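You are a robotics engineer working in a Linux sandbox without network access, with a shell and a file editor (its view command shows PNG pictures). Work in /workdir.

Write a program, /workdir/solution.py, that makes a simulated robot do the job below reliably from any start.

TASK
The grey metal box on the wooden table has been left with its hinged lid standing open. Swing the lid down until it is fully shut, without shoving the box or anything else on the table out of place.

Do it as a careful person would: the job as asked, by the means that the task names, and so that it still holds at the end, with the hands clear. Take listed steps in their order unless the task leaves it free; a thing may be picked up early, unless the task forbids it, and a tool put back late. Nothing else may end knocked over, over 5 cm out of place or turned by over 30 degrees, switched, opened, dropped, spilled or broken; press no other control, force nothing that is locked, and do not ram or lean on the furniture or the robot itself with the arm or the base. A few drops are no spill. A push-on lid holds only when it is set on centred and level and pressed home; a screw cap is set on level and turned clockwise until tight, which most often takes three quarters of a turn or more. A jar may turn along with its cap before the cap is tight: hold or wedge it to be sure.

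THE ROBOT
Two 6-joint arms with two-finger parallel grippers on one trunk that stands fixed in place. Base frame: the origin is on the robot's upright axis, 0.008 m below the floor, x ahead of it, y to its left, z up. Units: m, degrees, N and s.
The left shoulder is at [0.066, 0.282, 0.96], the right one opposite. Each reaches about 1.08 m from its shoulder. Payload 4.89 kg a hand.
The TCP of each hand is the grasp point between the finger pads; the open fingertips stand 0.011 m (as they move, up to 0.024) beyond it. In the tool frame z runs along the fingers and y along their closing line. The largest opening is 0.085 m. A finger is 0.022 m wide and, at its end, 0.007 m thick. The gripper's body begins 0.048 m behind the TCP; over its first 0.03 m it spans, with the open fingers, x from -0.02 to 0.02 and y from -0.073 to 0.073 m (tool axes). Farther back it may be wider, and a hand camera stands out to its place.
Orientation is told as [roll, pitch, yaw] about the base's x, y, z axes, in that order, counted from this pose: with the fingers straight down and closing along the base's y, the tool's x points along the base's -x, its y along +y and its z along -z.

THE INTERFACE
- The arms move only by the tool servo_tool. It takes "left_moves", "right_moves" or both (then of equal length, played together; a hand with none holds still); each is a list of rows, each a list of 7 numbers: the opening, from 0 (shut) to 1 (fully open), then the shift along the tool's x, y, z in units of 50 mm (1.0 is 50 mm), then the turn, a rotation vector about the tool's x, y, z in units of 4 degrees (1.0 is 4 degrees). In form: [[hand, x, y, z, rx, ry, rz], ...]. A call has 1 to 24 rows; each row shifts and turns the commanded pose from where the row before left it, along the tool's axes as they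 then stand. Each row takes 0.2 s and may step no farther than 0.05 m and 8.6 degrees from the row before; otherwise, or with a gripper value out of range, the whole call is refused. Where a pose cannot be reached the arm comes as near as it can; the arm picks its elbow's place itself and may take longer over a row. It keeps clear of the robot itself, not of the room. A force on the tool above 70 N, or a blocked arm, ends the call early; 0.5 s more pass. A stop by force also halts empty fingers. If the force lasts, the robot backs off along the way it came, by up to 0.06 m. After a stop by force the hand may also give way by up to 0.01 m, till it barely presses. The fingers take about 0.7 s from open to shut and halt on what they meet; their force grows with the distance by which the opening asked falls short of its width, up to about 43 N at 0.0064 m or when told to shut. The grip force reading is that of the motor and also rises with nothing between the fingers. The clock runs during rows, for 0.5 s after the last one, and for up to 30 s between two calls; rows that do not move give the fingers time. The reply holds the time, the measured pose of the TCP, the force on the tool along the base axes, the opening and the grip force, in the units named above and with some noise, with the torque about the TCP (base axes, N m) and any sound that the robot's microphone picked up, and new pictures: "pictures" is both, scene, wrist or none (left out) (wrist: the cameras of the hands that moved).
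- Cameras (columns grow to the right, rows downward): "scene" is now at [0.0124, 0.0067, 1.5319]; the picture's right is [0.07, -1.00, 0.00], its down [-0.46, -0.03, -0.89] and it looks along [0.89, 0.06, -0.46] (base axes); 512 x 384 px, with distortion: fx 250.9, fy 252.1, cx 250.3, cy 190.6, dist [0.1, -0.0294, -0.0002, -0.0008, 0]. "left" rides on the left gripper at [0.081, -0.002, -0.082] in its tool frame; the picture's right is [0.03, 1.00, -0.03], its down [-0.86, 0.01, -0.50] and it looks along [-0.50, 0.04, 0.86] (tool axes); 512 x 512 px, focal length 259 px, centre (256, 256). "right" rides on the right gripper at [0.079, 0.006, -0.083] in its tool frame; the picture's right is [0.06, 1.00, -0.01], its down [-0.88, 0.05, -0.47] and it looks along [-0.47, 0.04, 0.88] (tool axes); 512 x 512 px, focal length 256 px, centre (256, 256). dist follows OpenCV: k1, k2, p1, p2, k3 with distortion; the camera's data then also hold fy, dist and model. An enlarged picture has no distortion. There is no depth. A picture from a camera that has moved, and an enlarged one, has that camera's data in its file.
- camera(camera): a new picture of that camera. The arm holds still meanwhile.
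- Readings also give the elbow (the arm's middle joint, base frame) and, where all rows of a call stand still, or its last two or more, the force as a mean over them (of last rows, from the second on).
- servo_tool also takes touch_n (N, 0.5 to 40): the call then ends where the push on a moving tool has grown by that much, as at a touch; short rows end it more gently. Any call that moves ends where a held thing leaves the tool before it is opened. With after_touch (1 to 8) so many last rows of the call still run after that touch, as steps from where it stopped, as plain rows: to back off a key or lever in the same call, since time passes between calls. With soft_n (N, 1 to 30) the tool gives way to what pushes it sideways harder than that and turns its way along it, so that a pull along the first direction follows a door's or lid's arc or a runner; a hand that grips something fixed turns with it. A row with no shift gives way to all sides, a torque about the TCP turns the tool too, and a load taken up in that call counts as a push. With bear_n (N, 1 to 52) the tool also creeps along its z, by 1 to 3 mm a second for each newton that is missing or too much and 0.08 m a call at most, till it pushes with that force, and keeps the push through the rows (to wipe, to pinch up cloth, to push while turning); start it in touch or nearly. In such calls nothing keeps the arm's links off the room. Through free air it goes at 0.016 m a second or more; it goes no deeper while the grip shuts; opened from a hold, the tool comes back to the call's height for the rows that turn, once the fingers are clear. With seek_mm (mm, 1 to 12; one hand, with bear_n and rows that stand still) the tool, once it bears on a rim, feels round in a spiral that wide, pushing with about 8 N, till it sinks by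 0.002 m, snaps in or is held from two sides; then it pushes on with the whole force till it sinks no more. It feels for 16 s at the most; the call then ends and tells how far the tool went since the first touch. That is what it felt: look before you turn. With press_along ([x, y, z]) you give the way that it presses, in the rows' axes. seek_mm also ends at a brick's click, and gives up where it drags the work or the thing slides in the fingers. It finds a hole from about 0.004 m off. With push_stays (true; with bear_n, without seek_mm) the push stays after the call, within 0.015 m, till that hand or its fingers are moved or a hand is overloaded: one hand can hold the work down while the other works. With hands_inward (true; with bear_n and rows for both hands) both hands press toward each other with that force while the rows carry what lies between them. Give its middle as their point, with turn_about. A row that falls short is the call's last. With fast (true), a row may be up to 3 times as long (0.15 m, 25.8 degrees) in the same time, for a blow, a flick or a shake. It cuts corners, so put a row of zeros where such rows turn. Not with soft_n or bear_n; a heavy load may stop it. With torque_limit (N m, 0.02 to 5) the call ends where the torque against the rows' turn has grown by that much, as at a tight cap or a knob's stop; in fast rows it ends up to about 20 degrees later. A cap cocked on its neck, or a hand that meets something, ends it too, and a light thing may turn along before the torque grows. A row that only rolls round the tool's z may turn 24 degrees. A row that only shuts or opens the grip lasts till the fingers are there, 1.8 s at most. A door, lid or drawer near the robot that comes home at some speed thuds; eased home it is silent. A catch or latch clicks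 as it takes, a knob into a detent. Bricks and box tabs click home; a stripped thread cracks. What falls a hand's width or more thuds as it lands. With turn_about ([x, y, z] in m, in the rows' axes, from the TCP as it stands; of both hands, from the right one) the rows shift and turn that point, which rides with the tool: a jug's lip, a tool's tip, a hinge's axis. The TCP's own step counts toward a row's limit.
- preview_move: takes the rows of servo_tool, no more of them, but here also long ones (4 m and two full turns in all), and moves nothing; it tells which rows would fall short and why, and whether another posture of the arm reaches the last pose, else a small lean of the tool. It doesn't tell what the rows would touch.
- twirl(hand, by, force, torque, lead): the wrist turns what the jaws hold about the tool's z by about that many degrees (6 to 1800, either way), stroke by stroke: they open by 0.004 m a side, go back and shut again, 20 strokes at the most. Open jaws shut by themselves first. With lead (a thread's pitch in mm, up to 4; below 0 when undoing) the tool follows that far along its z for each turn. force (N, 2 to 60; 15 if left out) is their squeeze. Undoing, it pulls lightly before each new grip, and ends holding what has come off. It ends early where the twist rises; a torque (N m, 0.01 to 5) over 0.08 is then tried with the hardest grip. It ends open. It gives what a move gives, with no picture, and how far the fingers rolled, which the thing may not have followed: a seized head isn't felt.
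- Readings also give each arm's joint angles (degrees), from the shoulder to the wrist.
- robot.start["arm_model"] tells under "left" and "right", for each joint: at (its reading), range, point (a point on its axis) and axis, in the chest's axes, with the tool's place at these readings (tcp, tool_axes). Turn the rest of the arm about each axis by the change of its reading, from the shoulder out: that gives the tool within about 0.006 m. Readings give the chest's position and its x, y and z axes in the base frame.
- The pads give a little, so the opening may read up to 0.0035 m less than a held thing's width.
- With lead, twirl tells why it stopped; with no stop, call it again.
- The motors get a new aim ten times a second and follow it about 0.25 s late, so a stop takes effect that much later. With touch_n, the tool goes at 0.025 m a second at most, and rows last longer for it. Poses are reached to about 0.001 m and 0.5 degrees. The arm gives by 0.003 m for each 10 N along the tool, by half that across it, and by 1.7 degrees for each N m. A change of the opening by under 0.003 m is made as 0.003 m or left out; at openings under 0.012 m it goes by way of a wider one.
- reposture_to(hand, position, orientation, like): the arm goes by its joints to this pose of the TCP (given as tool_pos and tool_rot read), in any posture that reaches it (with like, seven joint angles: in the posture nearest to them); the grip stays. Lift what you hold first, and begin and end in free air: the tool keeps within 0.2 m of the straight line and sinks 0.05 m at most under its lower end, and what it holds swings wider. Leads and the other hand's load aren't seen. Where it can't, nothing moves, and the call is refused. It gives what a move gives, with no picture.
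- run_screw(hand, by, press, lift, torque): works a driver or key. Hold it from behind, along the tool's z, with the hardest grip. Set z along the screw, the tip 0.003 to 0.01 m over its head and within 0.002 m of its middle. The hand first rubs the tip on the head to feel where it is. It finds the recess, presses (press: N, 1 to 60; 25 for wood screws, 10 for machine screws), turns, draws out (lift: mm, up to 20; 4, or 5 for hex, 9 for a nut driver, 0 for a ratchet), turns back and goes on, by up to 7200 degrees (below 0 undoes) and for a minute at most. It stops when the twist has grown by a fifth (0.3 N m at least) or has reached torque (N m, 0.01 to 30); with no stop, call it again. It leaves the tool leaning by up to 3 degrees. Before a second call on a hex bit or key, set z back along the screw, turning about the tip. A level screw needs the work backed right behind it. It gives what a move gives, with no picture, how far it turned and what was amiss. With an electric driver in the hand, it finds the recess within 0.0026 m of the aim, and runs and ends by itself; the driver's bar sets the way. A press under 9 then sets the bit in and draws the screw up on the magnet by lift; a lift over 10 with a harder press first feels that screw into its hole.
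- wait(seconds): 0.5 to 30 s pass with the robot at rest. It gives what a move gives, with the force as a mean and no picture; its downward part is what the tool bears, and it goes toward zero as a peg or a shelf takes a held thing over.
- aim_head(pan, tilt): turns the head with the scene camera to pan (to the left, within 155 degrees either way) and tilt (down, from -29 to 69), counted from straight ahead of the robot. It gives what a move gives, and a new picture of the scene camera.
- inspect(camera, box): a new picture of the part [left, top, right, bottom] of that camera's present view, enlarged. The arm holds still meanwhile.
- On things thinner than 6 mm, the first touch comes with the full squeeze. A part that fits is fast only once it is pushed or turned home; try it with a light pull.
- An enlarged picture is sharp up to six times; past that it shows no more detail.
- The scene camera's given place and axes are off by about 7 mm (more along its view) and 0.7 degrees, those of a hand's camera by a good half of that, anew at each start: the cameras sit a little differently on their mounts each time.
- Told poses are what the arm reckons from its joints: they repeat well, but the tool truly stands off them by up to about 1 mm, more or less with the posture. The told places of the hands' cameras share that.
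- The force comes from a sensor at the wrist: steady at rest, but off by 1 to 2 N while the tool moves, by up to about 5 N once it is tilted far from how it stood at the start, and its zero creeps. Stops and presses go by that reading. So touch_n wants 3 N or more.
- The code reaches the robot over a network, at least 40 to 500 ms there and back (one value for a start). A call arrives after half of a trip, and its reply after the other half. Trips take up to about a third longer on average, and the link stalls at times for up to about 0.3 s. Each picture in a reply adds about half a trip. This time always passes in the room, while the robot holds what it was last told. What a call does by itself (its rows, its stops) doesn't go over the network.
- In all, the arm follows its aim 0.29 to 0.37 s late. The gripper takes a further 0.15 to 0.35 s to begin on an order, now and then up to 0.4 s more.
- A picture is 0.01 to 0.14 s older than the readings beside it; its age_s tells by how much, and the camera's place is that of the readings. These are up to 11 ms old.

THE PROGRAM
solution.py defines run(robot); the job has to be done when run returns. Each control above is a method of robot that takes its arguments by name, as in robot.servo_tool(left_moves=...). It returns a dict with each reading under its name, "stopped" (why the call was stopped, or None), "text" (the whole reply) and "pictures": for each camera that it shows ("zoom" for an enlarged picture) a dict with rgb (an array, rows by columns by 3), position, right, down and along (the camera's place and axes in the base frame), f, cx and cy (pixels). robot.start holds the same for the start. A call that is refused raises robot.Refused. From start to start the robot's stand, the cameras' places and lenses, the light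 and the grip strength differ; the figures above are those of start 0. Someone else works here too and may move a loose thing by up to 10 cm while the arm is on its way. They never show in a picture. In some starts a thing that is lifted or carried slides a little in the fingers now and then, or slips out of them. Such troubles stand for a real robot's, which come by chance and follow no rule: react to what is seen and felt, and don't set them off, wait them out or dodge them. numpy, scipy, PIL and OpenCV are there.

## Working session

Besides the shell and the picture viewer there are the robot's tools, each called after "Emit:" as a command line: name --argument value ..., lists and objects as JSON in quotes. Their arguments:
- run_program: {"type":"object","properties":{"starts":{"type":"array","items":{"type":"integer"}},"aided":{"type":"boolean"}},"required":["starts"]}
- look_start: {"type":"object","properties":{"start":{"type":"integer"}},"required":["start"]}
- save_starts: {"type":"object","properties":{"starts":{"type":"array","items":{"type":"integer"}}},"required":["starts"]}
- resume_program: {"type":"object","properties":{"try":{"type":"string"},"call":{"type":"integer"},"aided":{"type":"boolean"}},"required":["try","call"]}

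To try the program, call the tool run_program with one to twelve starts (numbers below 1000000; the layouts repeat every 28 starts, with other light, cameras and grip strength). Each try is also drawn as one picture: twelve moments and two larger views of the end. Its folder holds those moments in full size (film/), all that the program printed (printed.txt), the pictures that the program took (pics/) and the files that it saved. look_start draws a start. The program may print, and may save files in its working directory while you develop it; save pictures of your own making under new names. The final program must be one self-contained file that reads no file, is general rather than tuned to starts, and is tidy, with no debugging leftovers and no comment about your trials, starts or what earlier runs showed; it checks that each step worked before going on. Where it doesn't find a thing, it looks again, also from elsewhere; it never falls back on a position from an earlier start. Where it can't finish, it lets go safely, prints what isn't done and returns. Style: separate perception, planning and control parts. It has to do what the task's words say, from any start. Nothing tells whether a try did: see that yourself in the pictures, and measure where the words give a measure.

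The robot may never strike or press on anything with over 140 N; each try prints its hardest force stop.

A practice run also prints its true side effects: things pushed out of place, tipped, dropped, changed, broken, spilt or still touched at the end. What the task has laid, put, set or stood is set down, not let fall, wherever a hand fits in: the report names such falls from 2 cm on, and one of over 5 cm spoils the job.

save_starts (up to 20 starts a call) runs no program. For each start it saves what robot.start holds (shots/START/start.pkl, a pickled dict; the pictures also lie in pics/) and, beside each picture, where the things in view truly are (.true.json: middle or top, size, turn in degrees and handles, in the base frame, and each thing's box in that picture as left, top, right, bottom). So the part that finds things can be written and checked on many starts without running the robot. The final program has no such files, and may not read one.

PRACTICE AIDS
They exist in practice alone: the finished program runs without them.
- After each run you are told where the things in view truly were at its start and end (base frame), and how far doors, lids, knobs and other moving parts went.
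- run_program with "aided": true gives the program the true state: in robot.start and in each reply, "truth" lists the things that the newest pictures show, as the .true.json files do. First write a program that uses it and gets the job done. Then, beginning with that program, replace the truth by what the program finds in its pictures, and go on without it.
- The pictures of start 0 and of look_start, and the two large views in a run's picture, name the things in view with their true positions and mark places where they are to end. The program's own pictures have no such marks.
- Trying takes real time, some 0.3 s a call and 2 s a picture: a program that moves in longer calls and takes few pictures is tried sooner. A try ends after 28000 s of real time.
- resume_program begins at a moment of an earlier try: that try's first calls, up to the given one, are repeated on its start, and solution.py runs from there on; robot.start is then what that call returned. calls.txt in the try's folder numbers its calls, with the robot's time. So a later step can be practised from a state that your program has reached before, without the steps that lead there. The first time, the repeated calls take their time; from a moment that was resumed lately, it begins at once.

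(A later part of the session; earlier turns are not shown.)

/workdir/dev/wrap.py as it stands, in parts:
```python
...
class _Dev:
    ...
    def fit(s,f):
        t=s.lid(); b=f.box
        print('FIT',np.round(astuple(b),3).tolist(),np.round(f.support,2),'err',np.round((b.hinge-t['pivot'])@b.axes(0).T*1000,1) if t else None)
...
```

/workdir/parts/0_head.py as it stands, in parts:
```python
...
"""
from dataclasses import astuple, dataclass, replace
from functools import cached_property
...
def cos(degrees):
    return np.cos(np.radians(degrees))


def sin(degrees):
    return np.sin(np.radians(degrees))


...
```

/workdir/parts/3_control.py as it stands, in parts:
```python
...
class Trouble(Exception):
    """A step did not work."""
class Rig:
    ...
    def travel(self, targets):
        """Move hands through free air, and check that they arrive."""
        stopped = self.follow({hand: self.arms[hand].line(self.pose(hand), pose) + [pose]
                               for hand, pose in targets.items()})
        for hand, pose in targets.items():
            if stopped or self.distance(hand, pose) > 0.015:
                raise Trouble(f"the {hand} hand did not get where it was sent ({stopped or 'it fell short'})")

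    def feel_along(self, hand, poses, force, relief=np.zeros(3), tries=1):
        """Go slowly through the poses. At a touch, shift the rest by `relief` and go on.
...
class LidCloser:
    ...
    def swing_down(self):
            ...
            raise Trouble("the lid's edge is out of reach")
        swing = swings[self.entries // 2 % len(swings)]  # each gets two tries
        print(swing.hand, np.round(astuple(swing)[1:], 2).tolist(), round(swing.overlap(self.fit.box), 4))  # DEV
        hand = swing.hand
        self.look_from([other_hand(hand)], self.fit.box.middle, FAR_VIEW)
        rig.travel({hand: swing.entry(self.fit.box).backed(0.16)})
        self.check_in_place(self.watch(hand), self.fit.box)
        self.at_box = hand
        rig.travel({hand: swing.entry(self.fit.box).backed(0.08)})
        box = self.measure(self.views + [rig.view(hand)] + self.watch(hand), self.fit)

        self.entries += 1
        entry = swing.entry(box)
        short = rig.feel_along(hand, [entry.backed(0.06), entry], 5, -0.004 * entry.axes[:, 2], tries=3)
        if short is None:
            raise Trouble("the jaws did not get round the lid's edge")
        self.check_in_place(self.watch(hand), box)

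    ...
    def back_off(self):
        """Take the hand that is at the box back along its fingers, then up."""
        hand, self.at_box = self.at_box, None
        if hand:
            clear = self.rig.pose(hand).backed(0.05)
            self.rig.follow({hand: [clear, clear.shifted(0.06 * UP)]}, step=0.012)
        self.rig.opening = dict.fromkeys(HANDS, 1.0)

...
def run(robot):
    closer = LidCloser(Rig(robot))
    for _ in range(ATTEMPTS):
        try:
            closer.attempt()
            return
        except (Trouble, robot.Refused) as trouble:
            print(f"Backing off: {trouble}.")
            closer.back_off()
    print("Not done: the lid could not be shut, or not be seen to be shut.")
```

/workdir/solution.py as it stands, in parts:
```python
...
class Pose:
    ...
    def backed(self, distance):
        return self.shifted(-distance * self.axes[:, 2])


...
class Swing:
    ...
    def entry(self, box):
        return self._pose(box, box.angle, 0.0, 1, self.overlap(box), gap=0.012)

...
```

Emit:
run_program --starts '[25,26,53,42,46,47,50,74,77,95]' --aided true

```text
start 25: the program ran to its end; ended at 90 s after 55 calls; force stops 0; side effects: none; picture: runs/012_start25/film.png
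truly, at the start (base frame, m): cash box lid middle [1.025, -0.034, 0.948], turned to 105.0 degrees (shut 0.0, open 105.0)
truly, at the end (base frame, m): cash box lid middle [0.888, -0.065, 0.886], turned to -0.0 degrees (shut 0.0, open 105.0)
truly, parts that move: cash box lid turns from 0 (shut) to 105 (open) degrees: 105 at the start, -0 to 105 on the way, -0 at the end
FIT [0.981, -0.045, 0.861, 12.454, 104.567, 0.263, 0.18, 0.049, 0.024] [0.94 0.96 1.   0.93 0.94 1.  ] err [-1.  -0.1 -1.5]
left [-1.0, 0.08, 59.57, 30.0, 40.0, 15.0] 0.017
  in place 105 [0.96 0.86]
FIT [0.98, -0.044, 0.862, 12.514, 104.92, 0.266, 0.179, 0.049, 0.024] [0.94 0.95 1.   0.96 0.93 1.   1.   0.97 0.95] err [-0.3  0.7 -0.9]
  in place 105 [0.96 0.87]
  in place 75 [0.95 0.92]
  67.6 [0.7857, -0.0082, 0.9141] [-0.9, -1.6, 0.3]  click
  79.8 [0.8256, -0.0742, 0.9185] [-0.7, -0.2, 1.9] stopped in row 20 (left hand): the force on the tool changed by as much as was asked; the commanded pose now l 
  press True 0.009
  in place 0 [0.96 0.62 0.81]
The lid is shut, the box stands where it stood and the hands are clear.

start 26: the program ran to its end; ended at 73 s after 55 calls; force stops 0; side effects: none; picture: runs/012_start26/film.png
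truly, at the start (base frame, m): cash box lid middle [0.957, -0.106, 0.944], turned to 105.0 degrees (shut 0.0, open 105.0)
truly, at the end (base frame, m): cash box lid middle [0.861, -0.007, 0.884], turned to -0.0 degrees (shut 0.0, open 105.0)
truly, parts that move: cash box lid turns from 0 (shut) to 105 (open) degrees: 105 at the start, -0 to 105 on the way, -0 at the end
FIT [0.926, -0.074, 0.858, -45.914, 105.236, 0.26, 0.175, 0.047, 0.023] [0.95 1.   0.99 0.95 0.98 0.95] err [-1.6 -0.3 -3.1]
right [1.0, -0.08, 90.24, -10.0, 40.0, -15.0] 0.026
  in place 105 [0.98 0.97]
FIT [0.926, -0.074, 0.858, -45.967, 105.291, 0.261, 0.175, 0.047, 0.023] [0.95 1.   0.99 0.95 1.   0.95 1.   0.96 1.  ] err [-1.6 -0.5 -3. ]
  in place 105 [0.95 0.96]
  in place 74 [0.98 0.98]
  53.5 [0.7474, -0.0003, 0.9097] [-2.5, 4.5, -3.8]  click
  64.9 [0.8188, 0.0301, 0.9149] [0.2, 0.8, 1.0] stopped in row 20 (right hand): the force on the tool changed by as much as was asked; the commanded pose now  
  press True 0.0102
  in place 0 [0.96 0.86 0.9 ]
The lid is shut, the box stands where it stood and the hands are clear.

start 53: the program ran to its end; ended at 76 s after 55 calls; force stops 0; side effects: none; picture: runs/012_start53/film.png
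truly, at the start (base frame, m): cash box lid middle [1.025, -0.034, 0.948], turned to 105.0 degrees (shut 0.0, open 105.0)
truly, at the end (base frame, m): cash box lid middle [0.888, -0.065, 0.886], turned to -0.0 degrees (shut 0.0, open 105.0)
truly, parts that move: cash box lid turns from 0 (shut) to 105 (open) degrees: 105 at the start, -0 to 105 on the way, -0 at the end
FIT [0.98, -0.045, 0.861, 12.532, 104.772, 0.266, 0.179, 0.049, 0.024] [0.98 0.92 1.   0.98 0.99 1.  ] err [ 0.4  0.  -1.9]
left [-1.0, 0.08, 59.77, 30.0, 40.0, 15.0] 0.0169
  in place 105 [0.97 0.91]
FIT [0.98, -0.045, 0.861, 12.595, 104.955, 0.267, 0.179, 0.048, 0.024] [0.97 0.92 1.   0.97 0.97 1.   0.99 0.96 0.95] err [ 0.5  0.1 -2. ]
  in place 105 [0.92 0.92]
  in place 75 [0.93 0.92]
  56.3 [0.7846, -0.0076, 0.9135] [1.1, -0.7, -1.1]  click
  67.5 [0.825, -0.0754, 0.9183] [0.0, -0.5, 1.2] stopped in row 20 (left hand): the force on the tool changed by as much as was asked; the commanded pose now l 
  press True 0.0097
  in place 2 [0.9  0.77 0.85]
The lid is shut, the box stands where it stood and the hands are clear.

start 42: the program ran to its end; ended at 69 s after 55 calls; force stops 0; side effects: none; picture: runs/012_start42/film.png
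truly, at the start (base frame, m): cash box lid middle [1.016, -0.027, 0.935], turned to 105.0 degrees (shut 0.0, open 105.0)
truly, at the end (base frame, m): cash box lid middle [0.878, 0.003, 0.873], turned to -0.0 degrees (shut 0.0, open 105.0)
truly, parts that move: cash box lid turns from 0 (shut) to 105 (open) degrees: 105 at the start, -0 to 105 on the way, -0 at the end
FIT [0.973, -0.016, 0.847, -11.895, 104.721, 0.268, 0.181, 0.05, 0.024] [0.96 0.97 0.98 0.96 0.99 0.99] err [-2.2  1.8 -3.1]
right [1.0, -0.08, 69.72, -30.0, 40.0, -15.0] 0.0216
  in place 105 [0.96 0.89]
FIT [0.972, -0.015, 0.848, -11.988, 105.125, 0.266, 0.179, 0.049, 0.024] [0.95 0.95 0.97 0.95 0.99 0.98 1.   0.96 0.97] err [-1.4  1.9 -2.4]
  in place 105 [0.95 0.94]
  in place 75 [0.96 0.94]
  50.5 [0.7772, -0.0557, 0.8996] [0.3, 0.3, -0.1]  click
  61.8 [0.8173, 0.0165, 0.904] [0.1, -0.3, 1.6] stopped in row 21 (right hand): the force on the tool changed by as much as was asked; the commanded pose now  
  press True 0.0088
  in place 0 [0.89 0.92 0.55]
The lid is shut, the box stands where it stood and the hands are clear.

start 46: the program ran to its end; ended at 90 s after 55 calls; force stops 0; side effects: none; picture: runs/012_start46/film.png
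truly, at the start (base frame, m): cash box lid middle [1.025, -0.138, 0.945], turned to 105.0 degrees (shut 0.0, open 105.0)
truly, at the end (base frame, m): cash box lid middle [0.892, -0.121, 0.887], turned to -0.0 degrees (shut 0.0, open 105.0)
truly, parts that move: cash box lid turns from 0 (shut) to 105 (open) degrees: 105 at the start, -0 to 105 on the way, -0 at the end
FIT [0.982, -0.132, 0.862, -6.849, 104.478, 0.252, 0.171, 0.047, 0.023] [0.98 1.   0.96 0.98 1.   1.  ] err [-1.2  0.4 -3.2]
right [1.0, -0.08, 64.48, -20.0, 40.0, 0.0] 0.026
  in place 104 [0.97 0.93]
FIT [0.982, -0.132, 0.862, -6.981, 104.786, 0.252, 0.17, 0.047, 0.023] [0.98 1.   0.99 0.98 1.   0.99 1.   0.97 0.97] err [-1.   0.3 -3.1]
  in place 105 [0.96 0.9 ]
  in place 74 [0.98 0.96]
  67.0 [0.801, -0.1857, 0.9119] [1.2, 0.8, 3.5]  click
  79.3 [0.8379, -0.1144, 0.917] [-0.5, 0.2, 2.5] stopped in row 20 (right hand): the force on the tool changed by as much as was asked; the commanded pose now  
  press True 0.0081
  in place 0 [1.   0.82 0.69]
The lid is shut, the box stands where it stood and the hands are clear.

start 47: the program ran to its end; ended at 66 s after 55 calls; force stops 0; side effects: none; picture: runs/012_start47/film.png
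truly, at the start (base frame, m): cash box lid middle [0.995, 0.043, 0.937], turned to 105.0 degrees (shut 0.0, open 105.0)
truly, at the end (base frame, m): cash box lid middle [0.87, 0.053, 0.882], turned to -0.0 degrees (shut 0.0, open 105.0)
truly, parts that move: cash box lid turns from 0 (shut) to 105 (open) degrees: 105 at the start, -0 to 105 on the way, -0 at the end
FIT [0.953, 0.047, 0.861, -4.403, 104.746, 0.237, 0.16, 0.044, 0.022] [0.97 0.99 0.93 0.98 1.   0.93] err [ 1.  -0.5 -0.8]
left [-1.0, 0.07, 59.75, 10.0, 40.0, 0.0] 0.026
  in place 105 [0.97 0.92]
FIT [0.953, 0.046, 0.861, -4.322, 105.148, 0.236, 0.16, 0.044, 0.022] [0.98 1.   0.93 0.98 0.99 0.94 1.   0.98 1.  ] err [ 1.1 -0.7 -0.7]
  in place 105 [0.96 0.96]
  in place 75 [0.98 0.98]
  48.0 [0.796, 0.1297, 0.9113] [0.4, 0.9, 1.2]  click
  59.2 [0.8181, 0.0562, 0.9122] [-0.3, 0.1, 1.0] stopped in row 18 (left hand): the force on the tool changed by as much as was asked; the commanded pose now l 
  press True 0.0053
  in place 0 [0.99 0.62 0.85]
The lid is shut, the box stands where it stood and the hands are clear.

start 50: the program ran to its end; ended at 87 s after 55 calls; force stops 0; side effects: none; picture: runs/012_start50/film.png
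truly, at the start (base frame, m): cash box lid middle [0.975, 0.024, 0.941], turned to 105.0 degrees (shut 0.0, open 105.0)
truly, at the end (base frame, m): cash box lid middle [0.843, -0.033, 0.879], turned to -0.0 degrees (shut 0.0, open 105.0)
truly, parts that move: cash box lid turns from 0 (shut) to 105 (open) degrees: 105 at the start, -0 to 105 on the way, -0 at the end
FIT [0.931, 0.004, 0.854, 23.578, 104.511, 0.268, 0.182, 0.049, 0.025] [0.97 0.96 1.   0.97 1.   1.  ] err [ 0.4 -0.6 -1.2]
left [-1.0, 0.08, 89.51, 30.0, 40.0, 15.0] 0.026
  in place 105 [0.98 0.96]
FIT [0.931, 0.004, 0.854, 23.632, 104.931, 0.268, 0.183, 0.048, 0.025] [0.98 0.97 1.   0.98 1.   1.   0.97 0.98 0.98] err [ 0.6 -0.7 -1.1]
  in place 105 [0.96 0.95]
  in place 57 [1.   0.92]
  65.0 [0.7297, 0.0027, 0.906] [1.2, -0.2, 0.7]  click
  76.9 [0.7825, -0.0614, 0.9092] [1.0, -0.4, 1.7] stopped in row 20 (left hand): the force on the tool changed by as much as was asked; the commanded pose now l 
  press True 0.0071
  in place 0 [0.82 0.76 0.86]
The lid is shut, the box stands where it stood and the hands are clear.

start 74: the program ran to its end; ended at 76 s after 55 calls; force stops 0; side effects: none; picture: runs/012_start74/film.png
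truly, at the start (base frame, m): cash box lid middle [1.025, -0.138, 0.945], turned to 105.0 degrees (shut 0.0, open 105.0)
truly, at the end (base frame, m): cash box lid middle [0.892, -0.121, 0.887], turned to -0.0 degrees (shut 0.0, open 105.0)
truly, parts that move: cash box lid turns from 0 (shut) to 105 (open) degrees: 105 at the start, -0 to 105 on the way, -0 at the end
FIT [0.981, -0.134, 0.865, -6.685, 104.65, 0.256, 0.172, 0.048, 0.023] [0.96 0.95 0.96 0.96 0.96 1.  ] err [-0.6 -1.9  0. ]
right [1.0, -0.08, 64.65, -20.0, 40.0, 0.0] 0.026
  in place 105 [0.97 0.9 ]
FIT [0.981, -0.134, 0.865, -6.722, 104.917, 0.255, 0.171, 0.047, 0.023] [0.96 0.98 0.94 0.96 0.98 1.   1.   0.96 0.98] err [-0.3 -1.8  0.3]
  in place 105 [0.95 0.88]
  in place 75 [0.98 0.91]
  55.6 [0.7996, -0.1896, 0.9155] [-1.9, 3.2, -1.7]  click
  67.8 [0.8367, -0.1156, 0.918] [0.3, 0.2, 1.4] stopped in row 21 (right hand): the force on the tool changed by as much as was asked; the commanded pose now  
  press True 0.0055
  in place 0 [1.   0.9  0.72]
The lid is shut, the box stands where it stood and the hands are clear.

start 77: the program ran to its end; ended at 75 s after 55 calls; force stops 0; side effects: none; picture: runs/012_start77/film.png
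truly, at the start (base frame, m): cash box lid middle [1.026, -0.095, 0.951], turned to 105.0 degrees (shut 0.0, open 105.0)
truly, at the end (base frame, m): cash box lid middle [0.904, -0.027, 0.89], turned to -0.0 degrees (shut 0.0, open 105.0)
truly, parts that move: cash box lid turns from 0 (shut) to 105 (open) degrees: 105 at the start, -0 to 105 on the way, -0 at the end
FIT [0.986, -0.072, 0.865, -29.573, 105.146, 0.266, 0.179, 0.049, 0.024] [0.92 1.   0.99 0.92 0.98 1.  ] err [-0.6  1.1 -2. ]
right [1.0, -0.08, 90.15, -40.0, 40.0, -15.0] 0.026
  in place 105 [0.92 0.97]
FIT [0.986, -0.072, 0.865, -29.495, 105.114, 0.266, 0.179, 0.049, 0.024] [0.91 1.   0.99 0.92 1.   1.   0.94 0.92 0.99] err [-0.6  1.3 -2. ]
  in place 105 [0.91 0.97]
  in place 57 [0.91 0.92]
  54.9 [0.7896, -0.0507, 0.9171] [-0.8, 1.1, -1.3]  click
  66.7 [0.8502, -0.0003, 0.9214] [-0.2, -0.6, 1.6] stopped in row 20 (right hand): the force on the tool changed by as much as was asked; the commanded pose now  
  press True 0.0087
  in place 0 [0.94 0.94 0.95]
The lid is shut, the box stands where it stood and the hands are clear.

start 95: the program ran to its end; ended at 71 s after 55 calls; force stops 0; side effects: none; picture: runs/012_start95/film.png
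truly, at the start (base frame, m): cash box lid middle [0.991, 0.144, 0.945], turned to 105.0 degrees (shut 0.0, open 105.0)
truly, at the end (base frame, m): cash box lid middle [0.869, 0.074, 0.884], turned to -0.0 degrees (shut 0.0, open 105.0)
truly, parts that move: cash box lid turns from 0 (shut) to 105 (open) degrees: 105 at the start, -0 to 105 on the way, -0 at the end
FIT [0.952, 0.119, 0.858, 29.68, 104.878, 0.266, 0.18, 0.05, 0.024] [0.98 1.   1.   0.98 1.   0.98] err [-1.4 -2.6 -3.4]
left [-1.0, 0.08, 89.88, 30.0, 40.0, 15.0] 0.026
  in place 105 [0.98 0.93]
FIT [0.952, 0.119, 0.858, 29.634, 105.19, 0.264, 0.179, 0.049, 0.024] [0.99 1.   1.   0.98 1.   1.   0.99 0.98 0.99] err [-0.8 -2.7 -2.8]
  in place 105 [0.98 0.96]
  in place 68 [0.94 0.79]
  51.9 [0.7556, 0.0981, 0.9099] [3.3, -0.2, 3.9]  click
  63.3 [0.8189, 0.043, 0.9147] [-0.2, -0.2, 1.6] stopped in row 20 (left hand): the force on the tool changed by as much as was asked; the commanded pose now l 
  press True 0.0082
  in place 0 [0.8  0.86 0.74]
The lid is shut, the box stands where it stood and the hands are clear.
```

View /workdir/runs/012_start25/film.png

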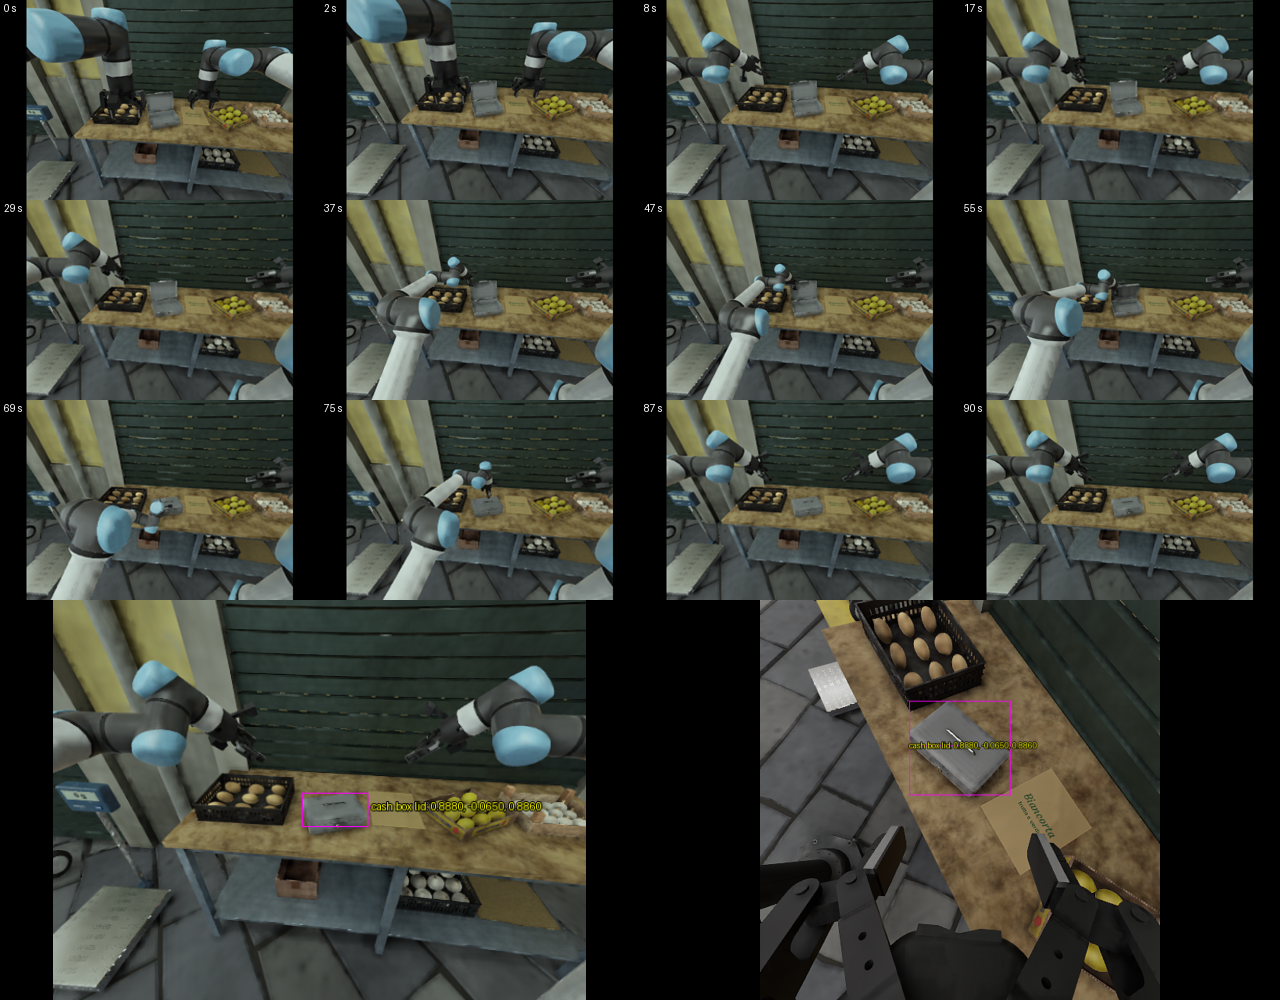

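```bash
cd /workdir && cut -c1-150 runs/012_start25/calls.txt
```

```text
1 1.3 s aim_head
2 2.0 s camera
3 2.6 s inspect
4 7.9 s servo_tool
5 8.3 s camera
6 8.8 s inspect
7 9.5 s camera
8 10.0 s inspect
9 10.6 s camera
10 11.2 s inspect
11 17.2 s servo_tool
12 19.0 s servo_tool
13 19.3 s camera
14 19.9 s inspect
15 20.6 s camera
16 21.1 s inspect
17 21.7 s camera
18 22.3 s inspect
19 28.5 s servo_tool
20 31.7 s servo_tool
21 32.1 s camera
22 32.7 s inspect
23 33.3 s camera
24 33.9 s inspect
25 35.9 s servo_tool
26 36.3 s camera
27 36.9 s camera
28 37.5 s inspect
29 38.1 s camera
30 38.7 s inspect
31 46.5 s servo_tool
32 46.8 s camera
33 47.4 s inspect
34 48.0 s camera
35 48.6 s inspect
36 54.3 s servo_tool
37 54.7 s camera
38 55.4 s inspect
39 56.0 s camera
40 56.6 s inspect
41 63.6 s servo_tool
42 65.1 s servo_tool
43 67.6 s servo_tool
44 69.0 s wait
45 72.2 s servo_tool
46 74.8 s servo_tool
47 79.8 s servo_tool
48 83.0 s servo_tool
49 86.6 s servo_tool
50 87.0 s camera
51 87.5 s inspect
52 88.1 s camera
53 88.7 s inspect
54 89.2 s camera
55 89.9 s inspect
```

```bash
cd /workdir && python - <<'E'
def sub(path,old,new):
    s=open(path).read(); assert s.count(old)==1,(path,old,s.count(old)); open(path,'w').write(s.replace(old,new))
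P='parts/3_control.py'
sub(P,'''        rig.travel({hand: swing.entry(self.fit.box).backed(0.08)})
''','''        if rig.feel_along(hand, [swing.entry(self.fit.box).backed(0.08)], 8) is None:
            raise Trouble("the hand met something on its way to the lid")
''')
sub(P,'''            closer.back_off()
    print(''','''            with suppress(robot.Refused):
                closer.back_off()
    print(''')
sub('parts/0_head.py','from dataclasses','from contextlib import suppress\nfrom dataclasses')
E
cat > dev/fake.py <<'E'

class _Fake:
    """pictures before call N look as if the box stood elsewhere"""
    def __init__(s,robot):
        s.r=robot; s.start=robot.start; s.Refused=robot.Refused; s.n=0; s.k=0
        rng=np.random.default_rng(int(robot.start['pictures']['scene']['rgb'].sum())%100000)
        s.N=int(rng.choice([1,4,7,7,9,9,11,11,11])); a=rng.uniform(0,360); s.d=rng.choice([.012,.025,.05,.08,.1])*np.array([cos(a),sin(a),0])
        print('FAKE after inspect',s.N,'seems offset by',s.d.round(3))
    def __getattr__(s,name):
        def call(**k):
            r=getattr(s.r,name)(**k)
            if s.k<s.N:
                for p in r['pictures'].values(): p['position']=np.array(p['position'])+s.d
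            s.k+=name=='inspect'
            return r
        return call
_run2=run
def run(robot): _run2(_Fake(robot))
E
echo >> dev/wrap.py; cat parts/*.py dev/wrap.py dev/fake.py > solution.py
```

```text
(no output)
```

Emit:
run_program --starts '[28,29,30,31,32,33,34,35,36,37,38,40]' --aided true

```text
start 28: the program ran to its end; ended at 118 s after 74 calls; force stops 0; side effects: none; picture: runs/013_start28/film.png
truly, at the start (base frame, m): cash box lid middle [0.99, 0.024, 0.936], turned to 105.0 degrees (shut 0.0, open 105.0)
truly, at the end (base frame, m): cash box lid middle [0.879, 0.084, 0.881], turned to -0.0 degrees (shut 0.0, open 105.0)
truly, parts that move: cash box lid turns from 0 (shut) to 105 (open) degrees: 105 at the start, -0 to 105 on the way, -0 at the end
FAKE after inspect 4 seems offset by [-0.073  0.068  0.   ]
FIT [0.821, 0.133, 0.874, -27.673, 107.006, 0.225, 0.149, 0.041, 0.02] [0.29 1.   0.3  0.84 0.55 0.46] err [158.   17.6  14.4]
Backing off: the pictures do not agree on where the box is.
FIT [0.954, 0.045, 0.859, -28.262, 104.967, 0.24, 0.162, 0.044, 0.022] [0.92 1.   0.99 0.92 1.   1.  ] err [-0.3  0.8 -0.6]
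right [1.0, -0.07, 89.97, -40.0, 40.0, -15.0] 0.026
  in place 105 [0.93 0.95]
FIT [0.953, 0.045, 0.86, -28.333, 105.306, 0.239, 0.161, 0.044, 0.021] [0.93 1.   0.98 0.93 1.   0.93 1.   0.92 0.98] err [ 0.1  0.6 -0.3]
  in place 105 [0.93 0.93]
  in place 75 [0.95 0.89]
  95.3 [0.7763, 0.0593, 0.9107] [1.1, -0.1, -0.2]  click
  107.6 [0.8301, 0.101, 0.9117] [1.4, 0.2, 1.3] stopped in row 19 (right hand): the force on the tool changed by as much as was asked; the commanded pose now  
  press True 0.0084
  in place 0 [0.89 0.94 0.63]
The lid is shut, the box stands where it stood and the hands are clear.

start 29: the program ran to its end; ended at 111 s after 94 calls; force stops 0; side effects: none; picture: runs/013_start29/film.png
truly, at the start (base frame, m): cash box lid middle [0.975, 0.178, 0.935], turned to 105.0 degrees (shut 0.0, open 105.0)
truly, at the end (base frame, m): cash box lid middle [0.881, 0.084, 0.877], turned to -0.0 degrees (shut 0.0, open 105.0)
truly, parts that move: cash box lid turns from 0 (shut) to 105 (open) degrees: 105 at the start, -0 to 105 on the way, -0 at the end
FAKE after inspect 9 seems offset by [0.043 0.026 0.   ]
FIT [0.987, 0.172, 0.853, 45.117, 104.438, 0.246, 0.169, 0.045, 0.023] [0.98 0.98 1.   0.98 0.97 0.99] err [-48.  -12.3  -1.6]
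left [-1.0, 0.07, 89.44, 20.0, 40.0, 15.0] 0.026
  in place 104 [0.98 0.96]
FIT [0.986, 0.173, 0.854, 45.365, 103.885, 0.246, 0.168, 0.044, 0.023] [0.98 0.98 0.98 0.98 0.91 0.99 0.51 0.25 0.39] err [-48.4 -11.4  -1.5]
Backing off: the pictures do not agree on where the box is.
  in place 84 [0.34 0.27 0.37]
FIT [0.944, 0.146, 0.853, 45.001, 104.386, 0.246, 0.169, 0.045, 0.023] [0.98 0.99 0.99 0.98 0.99 1.  ] err [ 1.  -0.6 -1.7]
left [-1.0, 0.07, 89.39, 10.0, 40.0, 15.0] 0.026
  in place 104 [0.98 0.96]
FIT [0.944, 0.146, 0.853, 44.959, 104.728, 0.248, 0.17, 0.045, 0.023] [0.98 0.98 1.   0.98 0.99 1.   0.97 0.98 1.  ] err [ 0.9 -0.7 -2. ]
  in place 105 [0.96 0.96]
  in place 74 [0.98 0.94]
  92.5 [0.7707, 0.0758, 0.9051] [0.8, -1.0, 1.6]  click
  103.6 [0.8392, 0.04, 0.9076] [0.3, -0.1, 1.5] stopped in row 20 (left hand): the force on the tool changed by as much as was asked; the commanded pose now l 
  press True 0.0082
  in place 0 [0.98 0.9  0.89]
The lid is shut, the box stands where it stood and the hands are clear.

start 30: the program ran to its end; ended at 195 s after 120 calls; force stops 0; side effects: none; picture: runs/013_start30/film.png
truly, at the start (base frame, m): cash box lid middle [0.983, 0.073, 0.923], turned to 105.0 degrees (shut 0.0, open 105.0)
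truly, at the end (base frame, m): cash box lid middle [0.86, 0.036, 0.867], turned to -0.0 degrees (shut 0.0, open 105.0); cash box middle [0.862, 0.037, 0.818], turned -73.0 degrees; potato middle [1.006, 0.23, 0.822], turned -126.0 degrees; potato middle [0.908, 0.313, 0.83], turned 167.0 degrees; wrapping paper middle [1.014, -0.255, 0.793], its own corners [[0.855, -0.148, 0.793], [0.875, -0.387, 0.793], [1.174, -0.362, 0.793], [1.154, -0.123, 0.793]], 100% lying open; potato middle [0.809, 0.392, 0.831], turned 60.0 degrees; potato middle [1.064, 0.304, 0.831], turned 56.0 degrees; potato middle [0.967, 0.385, 0.828], turned 61.0 degrees; potato crate middle [0.965, 0.385, 0.838], turned -39.0 degrees
truly, parts that move: cash box lid turns from 0 (shut) to 105 (open) degrees: 105 at the start, -0 to 105 on the way, -0 at the end
FAKE after inspect 9 seems offset by [-0.059  0.054  0.   ]
FIT [0.882, 0.114, 0.847, 16.771, 104.543, 0.243, 0.164, 0.045, 0.022] [0.95 0.98 1.   0.95 1.   0.99] err [41.9 68.1  2.2]
left [-1.0, 0.07, 89.54, 10.0, 40.0, 15.0] 0.026
  in place 105 [0.95 0.9 ]
FIT [0.883, 0.114, 0.846, 16.704, 104.445, 0.242, 0.165, 0.045, 0.022] [0.94 1.   1.   0.94 1.   0.98 0.18 0.25 0.2 ] err [41.2 67.3  1.2]
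Backing off: the pictures do not agree on where the box is.
  in place 117 [0.19 0.17 0.21]
FIT [0.941, 0.06, 0.848, 16.76, 104.673, 0.243, 0.164, 0.045, 0.022] [0.95 0.98 1.   0.95 1.   1.  ] err [ 1.1 -0.3  2.5]
left [-1.0, 0.07, 89.67, 40.0, 40.0, 15.0] 0.026
  in place 105 [0.93 0.94]
FIT [0.941, 0.06, 0.847, 16.785, 105.164, 0.243, 0.164, 0.045, 0.022] [0.95 0.98 1.   0.94 1.   1.   0.98 0.93 0.95] err [ 1.4 -0.4  2.3]
  in place 105 [0.92 0.94]
  in place 74 [0.94 0.96]
  115.3 [0.7614, 0.0807, 0.8989] [2.2, -0.5, -1.5]  click
Backing off: the fingers did not meet the lid.
  in place 0 [0.91 0.59 0.78]
Backing off: the fingers did not meet the lid.
  in place 0 [0.9  0.55 0.92]
Backing off: the fingers did not meet the lid.
  in place 0 [0.9  0.56 0.82]
Backing off: the fingers did not meet the lid.
Not done: the lid could not be shut, or not be seen to be shut.

start 31: the program ran to its end; ended at 116 s after 96 calls; force stops 0; side effects: none; picture: runs/013_start31/film.png
truly, at the start (base frame, m): cash box lid middle [0.952, 0.062, 0.934], turned to 105.0 degrees (shut 0.0, open 105.0)
truly, at the end (base frame, m): cash box lid middle [0.848, -0.006, 0.88], turned to -0.0 degrees (shut 0.0, open 105.0)
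truly, parts that move: cash box lid turns from 0 (shut) to 105 (open) degrees: 105 at the start, -0 to 105 on the way, -0 at the end
FAKE after inspect 11 seems offset by [-0.01  -0.007  0.   ]
FIT [0.908, 0.033, 0.859, 33.078, 104.314, 0.232, 0.159, 0.042, 0.021] [0.99 0.99 1.   0.99 1.   0.98] err [11.8  0.2 -0.5]
left [-1.0, 0.07, 89.31, 20.0, 40.0, 15.0] 0.026
  in place 104 [0.98 0.9 ]
FIT [0.908, 0.033, 0.859, 33.004, 104.58, 0.234, 0.16, 0.042, 0.021] [0.98 1.   0.99 0.98 1.   0.99 0.99 0.98 0.96] err [11.7  0.  -0.2]
  in place 105 [0.51 0.52]
Backing off: the box is no longer where it was measured.
  in place 111 [0.71 0.54 0.68]
FIT [0.918, 0.04, 0.859, 33.042, 104.379, 0.232, 0.159, 0.042, 0.021] [0.98 1.   0.99 0.98 1.   1.  ] err [-0.2  0.7 -0.5]
left [-1.0, 0.07, 89.38, 20.0, 40.0, 15.0] 0.026
  in place 104 [0.98 0.94]
FIT [0.918, 0.04, 0.859, 32.984, 104.619, 0.234, 0.16, 0.042, 0.021] [0.98 1.   1.   0.98 1.   1.   1.   0.98 0.96] err [-0.2  0.6 -0.4]
  in place 105 [0.96 0.94]
  in place 74 [0.98 0.93]
  98.0 [0.7449, 0.0086, 0.91] [1.1, 0.8, 0.1]  click
  108.7 [0.8015, -0.0365, 0.9102] [0.0, -0.9, 1.5] stopped in row 18 (left hand): the force on the tool changed by as much as was asked; the commanded pose now l 
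  press True 0.0065
  in place 0 [0.86 1.   0.83]
The lid is shut, the box stands where it stood and the hands are clear.

start 32: the program ran to its end; ended at 137 s after 91 calls; force stops 0; side effects: none; picture: runs/013_start32/film.png
truly, at the start (base frame, m): cash box lid middle [0.904, -0.16, 0.933], turned to 105.0 degrees (shut 0.0, open 105.0)
truly, at the end (base frame, m): cash box lid middle [0.846, -0.031, 0.872], turned to -0.0 degrees (shut 0.0, open 105.0)
truly, parts that move: cash box lid turns from 0 (shut) to 105 (open) degrees: 105 at the start, -0 to 105 on the way, -0 at the end
FAKE after inspect 7 seems offset by [0.032 0.073 0.   ]
FIT [0.919, -0.044, 0.847, -65.421, 105.03, 0.267, 0.181, 0.048, 0.024] [0.99 1.   1.   0.99 1.   1.  ] err [52.6 61.3 -1.2]
left [1.0, -0.08, 75.03, -30.0, 40.0, -15.0] 0.0246
  in place 105 [0.21 0.32]
Backing off: the box is no longer where it was measured.
  in place 124 [0.15 0.19 0.2 ]
FIT [0.887, -0.116, 0.847, -65.472, 104.783, 0.267, 0.181, 0.048, 0.024] [0.96 0.99 1.   0.96 0.95 1.  ] err [-0.3  2.2 -1.1]
right [-1.0, -0.08, 89.78, 0.0, 40.0, 0.0] 0.026
  in place 105 [0.99 0.99]
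FIT [0.887, -0.116, 0.847, -65.5, 104.915, 0.266, 0.18, 0.048, 0.024] [0.97 0.98 1.   0.96 0.96 1.   0.93 0.94 1.  ] err [ 0.   2.1 -0.9]
  in place 105 [0.96 0.99]
  in place 56 [0.96 0.92]
  112.7 [0.7377, 0.0173, 0.8979] [1.7, -0.3, -0.6]  click
  124.9 [0.8191, 0.0238, 0.9032] [-1.0, 0.3, 1.9] stopped in row 21 (right hand): the force on the tool changed by as much as was asked; the commanded pose now  
  press True 0.0085
  in place 0 [0.93 0.84 0.87]
The lid is shut, the box stands where it stood and the hands are clear.

start 33: the program ran to its end; ended at 191 s after 134 calls; force stops 0; side effects: none; picture: runs/013_start33/film.png
truly, at the start (base frame, m): cash box lid middle [0.916, -0.149, 0.942], turned to 105.0 degrees (shut 0.0, open 105.0)
truly, at the end (base frame, m): cash box lid middle [0.916, -0.149, 0.942], turned to 105.0 degrees (shut 0.0, open 105.0); cash box middle [0.85, -0.029, 0.83], turned -151.0 degrees; wrapping paper middle [0.957, -0.344, 0.802], its own corners [[0.816, -0.214, 0.802], [0.799, -0.453, 0.802], [1.098, -0.474, 0.803], [1.115, -0.234, 0.802]], 100% lying open
truly, parts that move: cash box lid turns from 0 (shut) to 105 (open) degrees: 105 at the start, 105 to 105 on the way, 105 at the end
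FAKE after inspect 7 seems offset by [0.048 0.014 0.   ]
FIT [0.942, -0.094, 0.859, -60.813, 104.852, 0.258, 0.175, 0.047, 0.023] [0.97 1.   0.98 0.97 1.   1.  ] err [-11.9  49.2  -0.3]
right [1.0, -0.08, 89.85, -10.0, 40.0, -30.0] 0.026
  in place 105 [0.26 0.3 ]
Backing off: the box is no longer where it was measured.
  in place 100 [0.39 0.28 0.22]
FIT [0.894, -0.108, 0.858, -60.845, 104.86, 0.258, 0.175, 0.047, 0.023] [0.98 0.99 0.98 0.98 1.   1.  ] err [-0.7  0.5 -0.6]
right [-1.0, -0.08, 89.86, 0.0, 40.0, 0.0] 0.026
Backing off: the right hand did not get where it was sent (it fell short).
  in place 105 [0.99 0.98 0.99]
FIT [0.894, -0.108, 0.859, -60.841, 104.841, 0.258, 0.175, 0.047, 0.024] [0.97 0.99 0.99 0.98 1.   0.99] err [-0.6  0.5 -0.4]
right [-1.0, -0.08, 89.84, 0.0, 40.0, 0.0] 0.026
Backing off: the right hand did not get where it was sent (it fell short).
  in place 105 [0.99 0.98 0.99]
FIT [0.894, -0.108, 0.859, -60.839, 104.843, 0.258, 0.175, 0.047, 0.024] [0.98 0.96 1.   0.98 1.   1.  ] err [-0.7  0.4 -0.4]
right [-1.0, -0.08, 89.84, 0.0, 40.0, 0.0] 0.026
Backing off: the right hand did not get where it was sent (it fell short).
  in place 105 [0.99 0.97 0.98]
FIT [0.893, -0.108, 0.859, -60.767, 104.897, 0.259, 0.175, 0.047, 0.023] [0.97 1.   1.   0.97 0.99 1.  ] err [-0.4 -0.1 -0.2]
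right [-1.0, -0.08, 89.9, 0.0, 40.0, 0.0] 0.026
Backing off: the right hand did not get where it was sent (it fell short).
Not done: the lid could not be shut, or not be seen to be shut.

start 34: the program ran to its end; ended at 137 s after 87 calls; force stops 0; side effects: none; picture: runs/013_start34/film.png
truly, at the start (base frame, m): cash box lid middle [0.952, 0.0, 0.93], turned to 105.0 degrees (shut 0.0, open 105.0)
truly, at the end (base frame, m): cash box lid middle [0.817, -0.025, 0.87], turned to -0.0 degrees (shut 0.0, open 105.0)
truly, parts that move: cash box lid turns from 0 (shut) to 105 (open) degrees: 105 at the start, -0 to 105 on the way, -0 at the end
FAKE after inspect 7 seems offset by [ 0.01 -0.1   0.  ]
FIT [0.919, -0.107, 0.844, 10.831, 104.495, 0.259, 0.176, 0.048, 0.024] [0.95 0.98 1.   0.96 1.   1.  ] err [  6.9 -99.2  -3.5]
right [1.0, -0.08, 69.5, 0.0, 40.0, 0.0] 0.026
  in place 104 [0.28 0.28]
Backing off: the box is no longer where it was measured.
  in place 123 [0.34 0.32 0.28]
FIT [0.909, -0.007, 0.844, 10.91, 104.738, 0.259, 0.175, 0.048, 0.024] [0.96 0.98 1.   0.96 0.99 0.99] err [-1.9  0.5 -3.4]
left [-1.0, 0.08, 89.74, 40.0, 40.0, 15.0] 0.026
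  in place 105 [0.99 0.92]
FIT [0.908, -0.007, 0.844, 10.842, 105.06, 0.26, 0.175, 0.047, 0.024] [0.96 0.97 1.   0.96 0.98 1.   0.96 0.97 0.98] err [-1.5  0.6 -2.9]
  in place 105 [0.95 0.92]
  in place 56 [0.99 0.9 ]
  114.0 [0.7197, 0.0347, 0.8955] [-0.4, 1.6, 2.4]  click
  126.6 [0.7609, -0.0352, 0.8992] [-0.3, -0.2, 1.8] stopped in row 20 (left hand): the force on the tool changed by as much as was asked; the commanded pose now l 
  press True 0.0074
  in place 0 [0.98 0.6  0.87]
The lid is shut, the box stands where it stood and the hands are clear.

start 35: the program ran to its end; ended at 106 s after 87 calls; force stops 0; side effects: none; picture: runs/013_start35/film.png
truly, at the start (base frame, m): cash box lid middle [0.943, 0.107, 0.935], turned to 105.0 degrees (shut 0.0, open 105.0)
truly, at the end (base frame, m): cash box lid middle [0.869, 0.002, 0.879], turned to -0.0 degrees (shut 0.0, open 105.0); potato middle [0.782, 0.316, 0.834], turned 157.0 degrees
truly, parts that move: cash box lid turns from 0 (shut) to 105 (open) degrees: 105 at the start, -0 to 105 on the way, -0 at the end
FAKE after inspect 7 seems offset by [-0.005 -0.011  0.   ]
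FIT [0.914, 0.06, 0.856, 54.725, 104.673, 0.24, 0.164, 0.044, 0.022] [1.   0.95 0.98 1.   1.   0.99] err [11.9 -3.6 -2. ]
left [-1.0, 0.07, 89.67, 10.0, 40.0, 30.0] 0.026
  in place 105 [0.55 0.52]
Backing off: the box is no longer where it was measured.
  in place 114 [0.64 0.55 0.61]
FIT [0.919, 0.071, 0.857, 54.748, 104.753, 0.24, 0.164, 0.044, 0.022] [1.   0.96 0.98 1.   1.   1.  ] err [ 0.1 -1.6 -1.2]
left [-1.0, 0.07, 89.75, 10.0, 40.0, 30.0] 0.026
  in place 105 [0.98 1.  ]
FIT [0.919, 0.071, 0.857, 54.743, 104.869, 0.241, 0.165, 0.043, 0.022] [1.   0.96 0.99 1.   1.   1.   0.98 0.99 1.  ] err [ 0.1 -1.5 -1.4]
  in place 105 [0.99 0.95]
  in place 74 [0.96 0.96]
  86.4 [0.7668, -0.0259, 0.9091] [0.3, -0.5, -0.1]  click
  97.6 [0.8347, -0.0412, 0.9107] [-0.4, -1.0, 1.8] stopped in row 19 (left hand): the force on the tool changed by as much as was asked; the commanded pose now l 
  press True 0.008
  in place 0 [1.   1.   0.91]
The lid is shut, the box stands where it stood and the hands are clear.

start 36: the program ran to its end; ended at 159 s after 113 calls; force stops 0; side effects: none; picture: runs/013_start36/film.png
truly, at the start (base frame, m): cash box lid middle [0.956, 0.098, 0.929], turned to 105.0 degrees (shut 0.0, open 105.0)
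truly, at the end (base frame, m): cash box lid middle [0.883, -0.009, 0.873], turned to -0.0 degrees (shut 0.0, open 105.0); potato middle [0.832, 0.368, 0.827], turned 141.0 degrees
truly, parts that move: cash box lid turns from 0 (shut) to 105 (open) degrees: 105 at the start, -0 to 105 on the way, -0 at the end
FAKE after inspect 9 seems offset by [-0.011 -0.004  0.   ]
FIT [0.923, 0.058, 0.848, 56.28, 104.905, 0.242, 0.166, 0.044, 0.022] [1.   1.   0.99 1.   1.   1.  ] err [ 8.2  5.9 -3.1]
left [-1.0, 0.07, 89.91, 10.0, 40.0, 30.0] 0.026
  in place 105 [0.99 0.96]
FIT [0.925, 0.059, 0.847, 56.039, 104.984, 0.246, 0.168, 0.045, 0.023] [1.   1.   0.98 1.   0.92 0.97 0.92 0.64 0.75] err [ 6.4  4.7 -3.9]
  in place 105 [0.71 0.63]
  in place 52 [0.64 0.67]
Backing off: the box is no longer where it was measured.
  49.0 [0.8149, 0.0472, 1.1034] [-0.8, 0.5, -1.8]  click
  in place 4 [0.73 0.36 0.65]
  67.9 [0.8387, -0.0538, 0.9056] [-1.3, 1.5, 0.7] stopped in row 23 (left hand): the force on the tool changed by as much as was asked; the commanded pose now l 
  press True 0.0132
  in place 4 [0.73 0.37 0.62]
Backing off: the lid is still open by 4 degrees.
  in place 4 [0.77 0.43 0.66]
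  95.2 [0.8384, -0.0543, 0.9054] [-0.8, 0.5, -0.2] stopped in row 22 (left hand): the force on the tool changed by as much as was asked; the commanded pose now l 
  press True 0.013
  in place 4 [0.76 0.52 0.6 ]
Backing off: the lid is still open by 4 degrees.
  in place 4 [0.74 0.41 0.62]
  122.2 [0.8385, -0.0532, 0.9056] [-0.3, 0.6, 1.1] stopped in row 22 (left hand): the force on the tool changed by as much as was asked; the commanded pose now l 
  press True 0.0133
  in place 4 [0.73 0.41 0.62]
Backing off: the lid is still open by 4 degrees.
  in place 4 [0.71 0.37 0.62]
  149.2 [0.8386, -0.0536, 0.9057] [-0.2, 1.4, 0.7] stopped in row 23 (left hand): the force on the tool changed by as much as was asked; the commanded pose now l 
  press True 0.0133
  in place 4 [0.73 0.39 0.63]
Backing off: the lid is still open by 4 degrees.
Not done: the lid could not be shut, or not be seen to be shut.

start 37: the program ran to its end; ended at 115 s after 99 calls; force stops 0; side effects: none; picture: runs/013_start37/film.png
truly, at the start (base frame, m): cash box lid middle [0.987, 0.171, 0.921], turned to 105.0 degrees (shut 0.0, open 105.0)
truly, at the end (base frame, m): cash box lid middle [0.863, 0.144, 0.866], turned to -0.0 degrees (shut 0.0, open 105.0)
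truly, parts that move: cash box lid turns from 0 (shut) to 105 (open) degrees: 105 at the start, -0 to 105 on the way, -0 at the end
FAKE after inspect 11 seems offset by [ 0.015 -0.048  0.   ]
FIT [0.96, 0.113, 0.843, 12.413, 104.695, 0.238, 0.162, 0.044, 0.022] [0.98 1.   1.   0.98 1.   0.98] err [ -3.5 -51.2  -1.8]
left [-1.0, 0.07, 84.69, 40.0, 40.0, 15.0] 0.0243
  in place 105 [0.98 0.95]
FIT [0.96, 0.113, 0.843, 12.462, 105.108, 0.238, 0.162, 0.044, 0.022] [0.97 0.99 0.99 0.97 1.   0.98 0.99 0.98 0.99] err [ -3.1 -51.1  -1.7]
  in place 105 [0.55 0.37]
Backing off: the box is no longer where it was measured.
  in place 104 [0.52 0.35 0.31]
FIT [0.946, 0.161, 0.843, 12.3, 104.613, 0.238, 0.162, 0.044, 0.022] [0.97 1.   1.   0.97 1.   0.98] err [ 0.2 -1.3 -2.3]
left [-1.0, 0.07, 89.61, 40.0, 40.0, 0.0] 0.026
  in place 105 [0.97 0.93]
FIT [0.945, 0.16, 0.843, 12.399, 105.121, 0.238, 0.162, 0.044, 0.022] [0.97 1.   0.99 0.97 1.   0.98 0.92 0.98 0.96] err [ 0.9 -1.5 -1.8]
  in place 105 [0.97 0.94]
  in place 74 [0.99 0.94]
  96.9 [0.77, 0.1947, 0.8929] [-1.3, -0.3, -0.4]  click
  108.3 [0.8113, 0.1307, 0.8949] [0.2, 0.1, 1.4] stopped in row 19 (left hand): the force on the tool changed by as much as was asked; the commanded pose now l 
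  press True 0.0059
  in place 0 [1.   0.53 0.82]
The lid is shut, the box stands where it stood and the hands are clear.

start 38: the program ran to its end; ended at 124 s after 87 calls; force stops 0; side effects: none; picture: runs/013_start38/film.png
truly, at the start (base frame, m): cash box lid middle [0.969, -0.068, 0.928], turned to 105.0 degrees (shut 0.0, open 105.0)
truly, at the end (base frame, m): cash box lid middle [0.837, -0.079, 0.87], turned to -0.0 degrees (shut 0.0, open 105.0)
truly, parts that move: cash box lid turns from 0 (shut) to 105 (open) degrees: 105 at the start, -0 to 105 on the way, -0 at the end
FAKE after inspect 7 seems offset by [0.02  0.077 0.   ]
FIT [0.945, 0.006, 0.848, 4.96, 103.946, 0.253, 0.171, 0.047, 0.023] [0.96 0.93 1.   0.96 0.94 1.  ] err [-26.8  74.9   0. ]
left [-1.0, 0.08, 68.95, 20.0, 40.0, 15.0] 0.026
  in place 104 [0.38 0.28]
Backing off: the box is no longer where it was measured.
  in place 99 [0.45 0.28 0.42]
FIT [0.925, -0.072, 0.848, 4.674, 104.515, 0.252, 0.171, 0.047, 0.023] [0.98 0.94 0.96 0.97 0.94 1.  ] err [-0.3 -0.6  0.4]
right [1.0, -0.08, 69.51, -10.0, 40.0, 0.0] 0.026
  in place 105 [0.98 0.76]
FIT [0.925, -0.071, 0.849, 4.698, 105.037, 0.251, 0.17, 0.047, 0.023] [0.98 0.92 0.97 0.96 0.96 1.   1.   0.96 0.97] err [ 0.2 -0.3  1. ]
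  in place 105 [0.99 0.92]
  in place 75 [0.97 0.96]
  102.1 [0.7591, -0.1607, 0.8987] [-0.6, 0.9, -0.8]  click
  114.6 [0.7808, -0.0837, 0.9001] [0.4, -0.2, 1.0] stopped in row 21 (right hand): the force on the tool changed by as much as was asked; the commanded pose now  
  press True 0.0042
  in place 0 [0.99 0.71 0.59]
The lid is shut, the box stands where it stood and the hands are clear.

start 40: the program ran to its end; ended at 105 s after 87 calls; force stops 0; side effects: none; picture: runs/013_start40/film.png
truly, at the start (base frame, m): cash box lid middle [0.99, 0.044, 0.931], turned to 105.0 degrees (shut 0.0, open 105.0)
truly, at the end (base frame, m): cash box lid middle [0.86, 0.011, 0.873], turned to -0.0 degrees (shut 0.0, open 105.0); potato middle [0.84, 0.376, 0.833], turned 145.0 degrees
truly, parts that move: cash box lid turns from 0 (shut) to 105 (open) degrees: 105 at the start, -0 to 105 on the way, -0 at the end
FAKE after inspect 7 seems offset by [-0.032 -0.038  0.   ]
FIT [0.915, -0.006, 0.849, 14.616, 104.598, 0.252, 0.171, 0.047, 0.023] [0.98 0.96 0.99 0.99 0.96 0.97] err [ 40.4 -29.9  -2.3]
left [-1.0, 0.08, 89.6, 40.0, 40.0, 15.0] 0.026
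  in place 105 [0.17 0.25]
Backing off: the box is no longer where it was measured.
  in place 114 [0.16 0.2  0.31]
FIT [0.948, 0.032, 0.848, 14.515, 104.518, 0.252, 0.171, 0.046, 0.023] [0.99 0.92 0.98 0.99 0.94 0.99] err [-0.4 -0.7 -2.5]
left [-1.0, 0.08, 89.52, 40.0, 40.0, 15.0] 0.026
  in place 105 [0.99 0.97]
FIT [0.947, 0.032, 0.848, 14.464, 104.931, 0.251, 0.17, 0.046, 0.023] [0.99 0.97 0.97 0.99 0.95 0.99 0.95 1.   0.99] err [-0.2 -1.2 -2.6]
  in place 105 [0.98 0.97]
  in place 75 [0.99 0.95]
  86.2 [0.762, 0.0607, 0.9004] [2.9, 2.0, -0.1]  click
  97.9 [0.8077, -0.0037, 0.9023] [0.1, 0.1, 1.0] stopped in row 21 (left hand): the force on the tool changed by as much as was asked; the commanded pose now l 
  press True 0.0069
  in place 0 [0.96 0.6  0.91]
The lid is shut, the box stands where it stood and the hands are clear.
```

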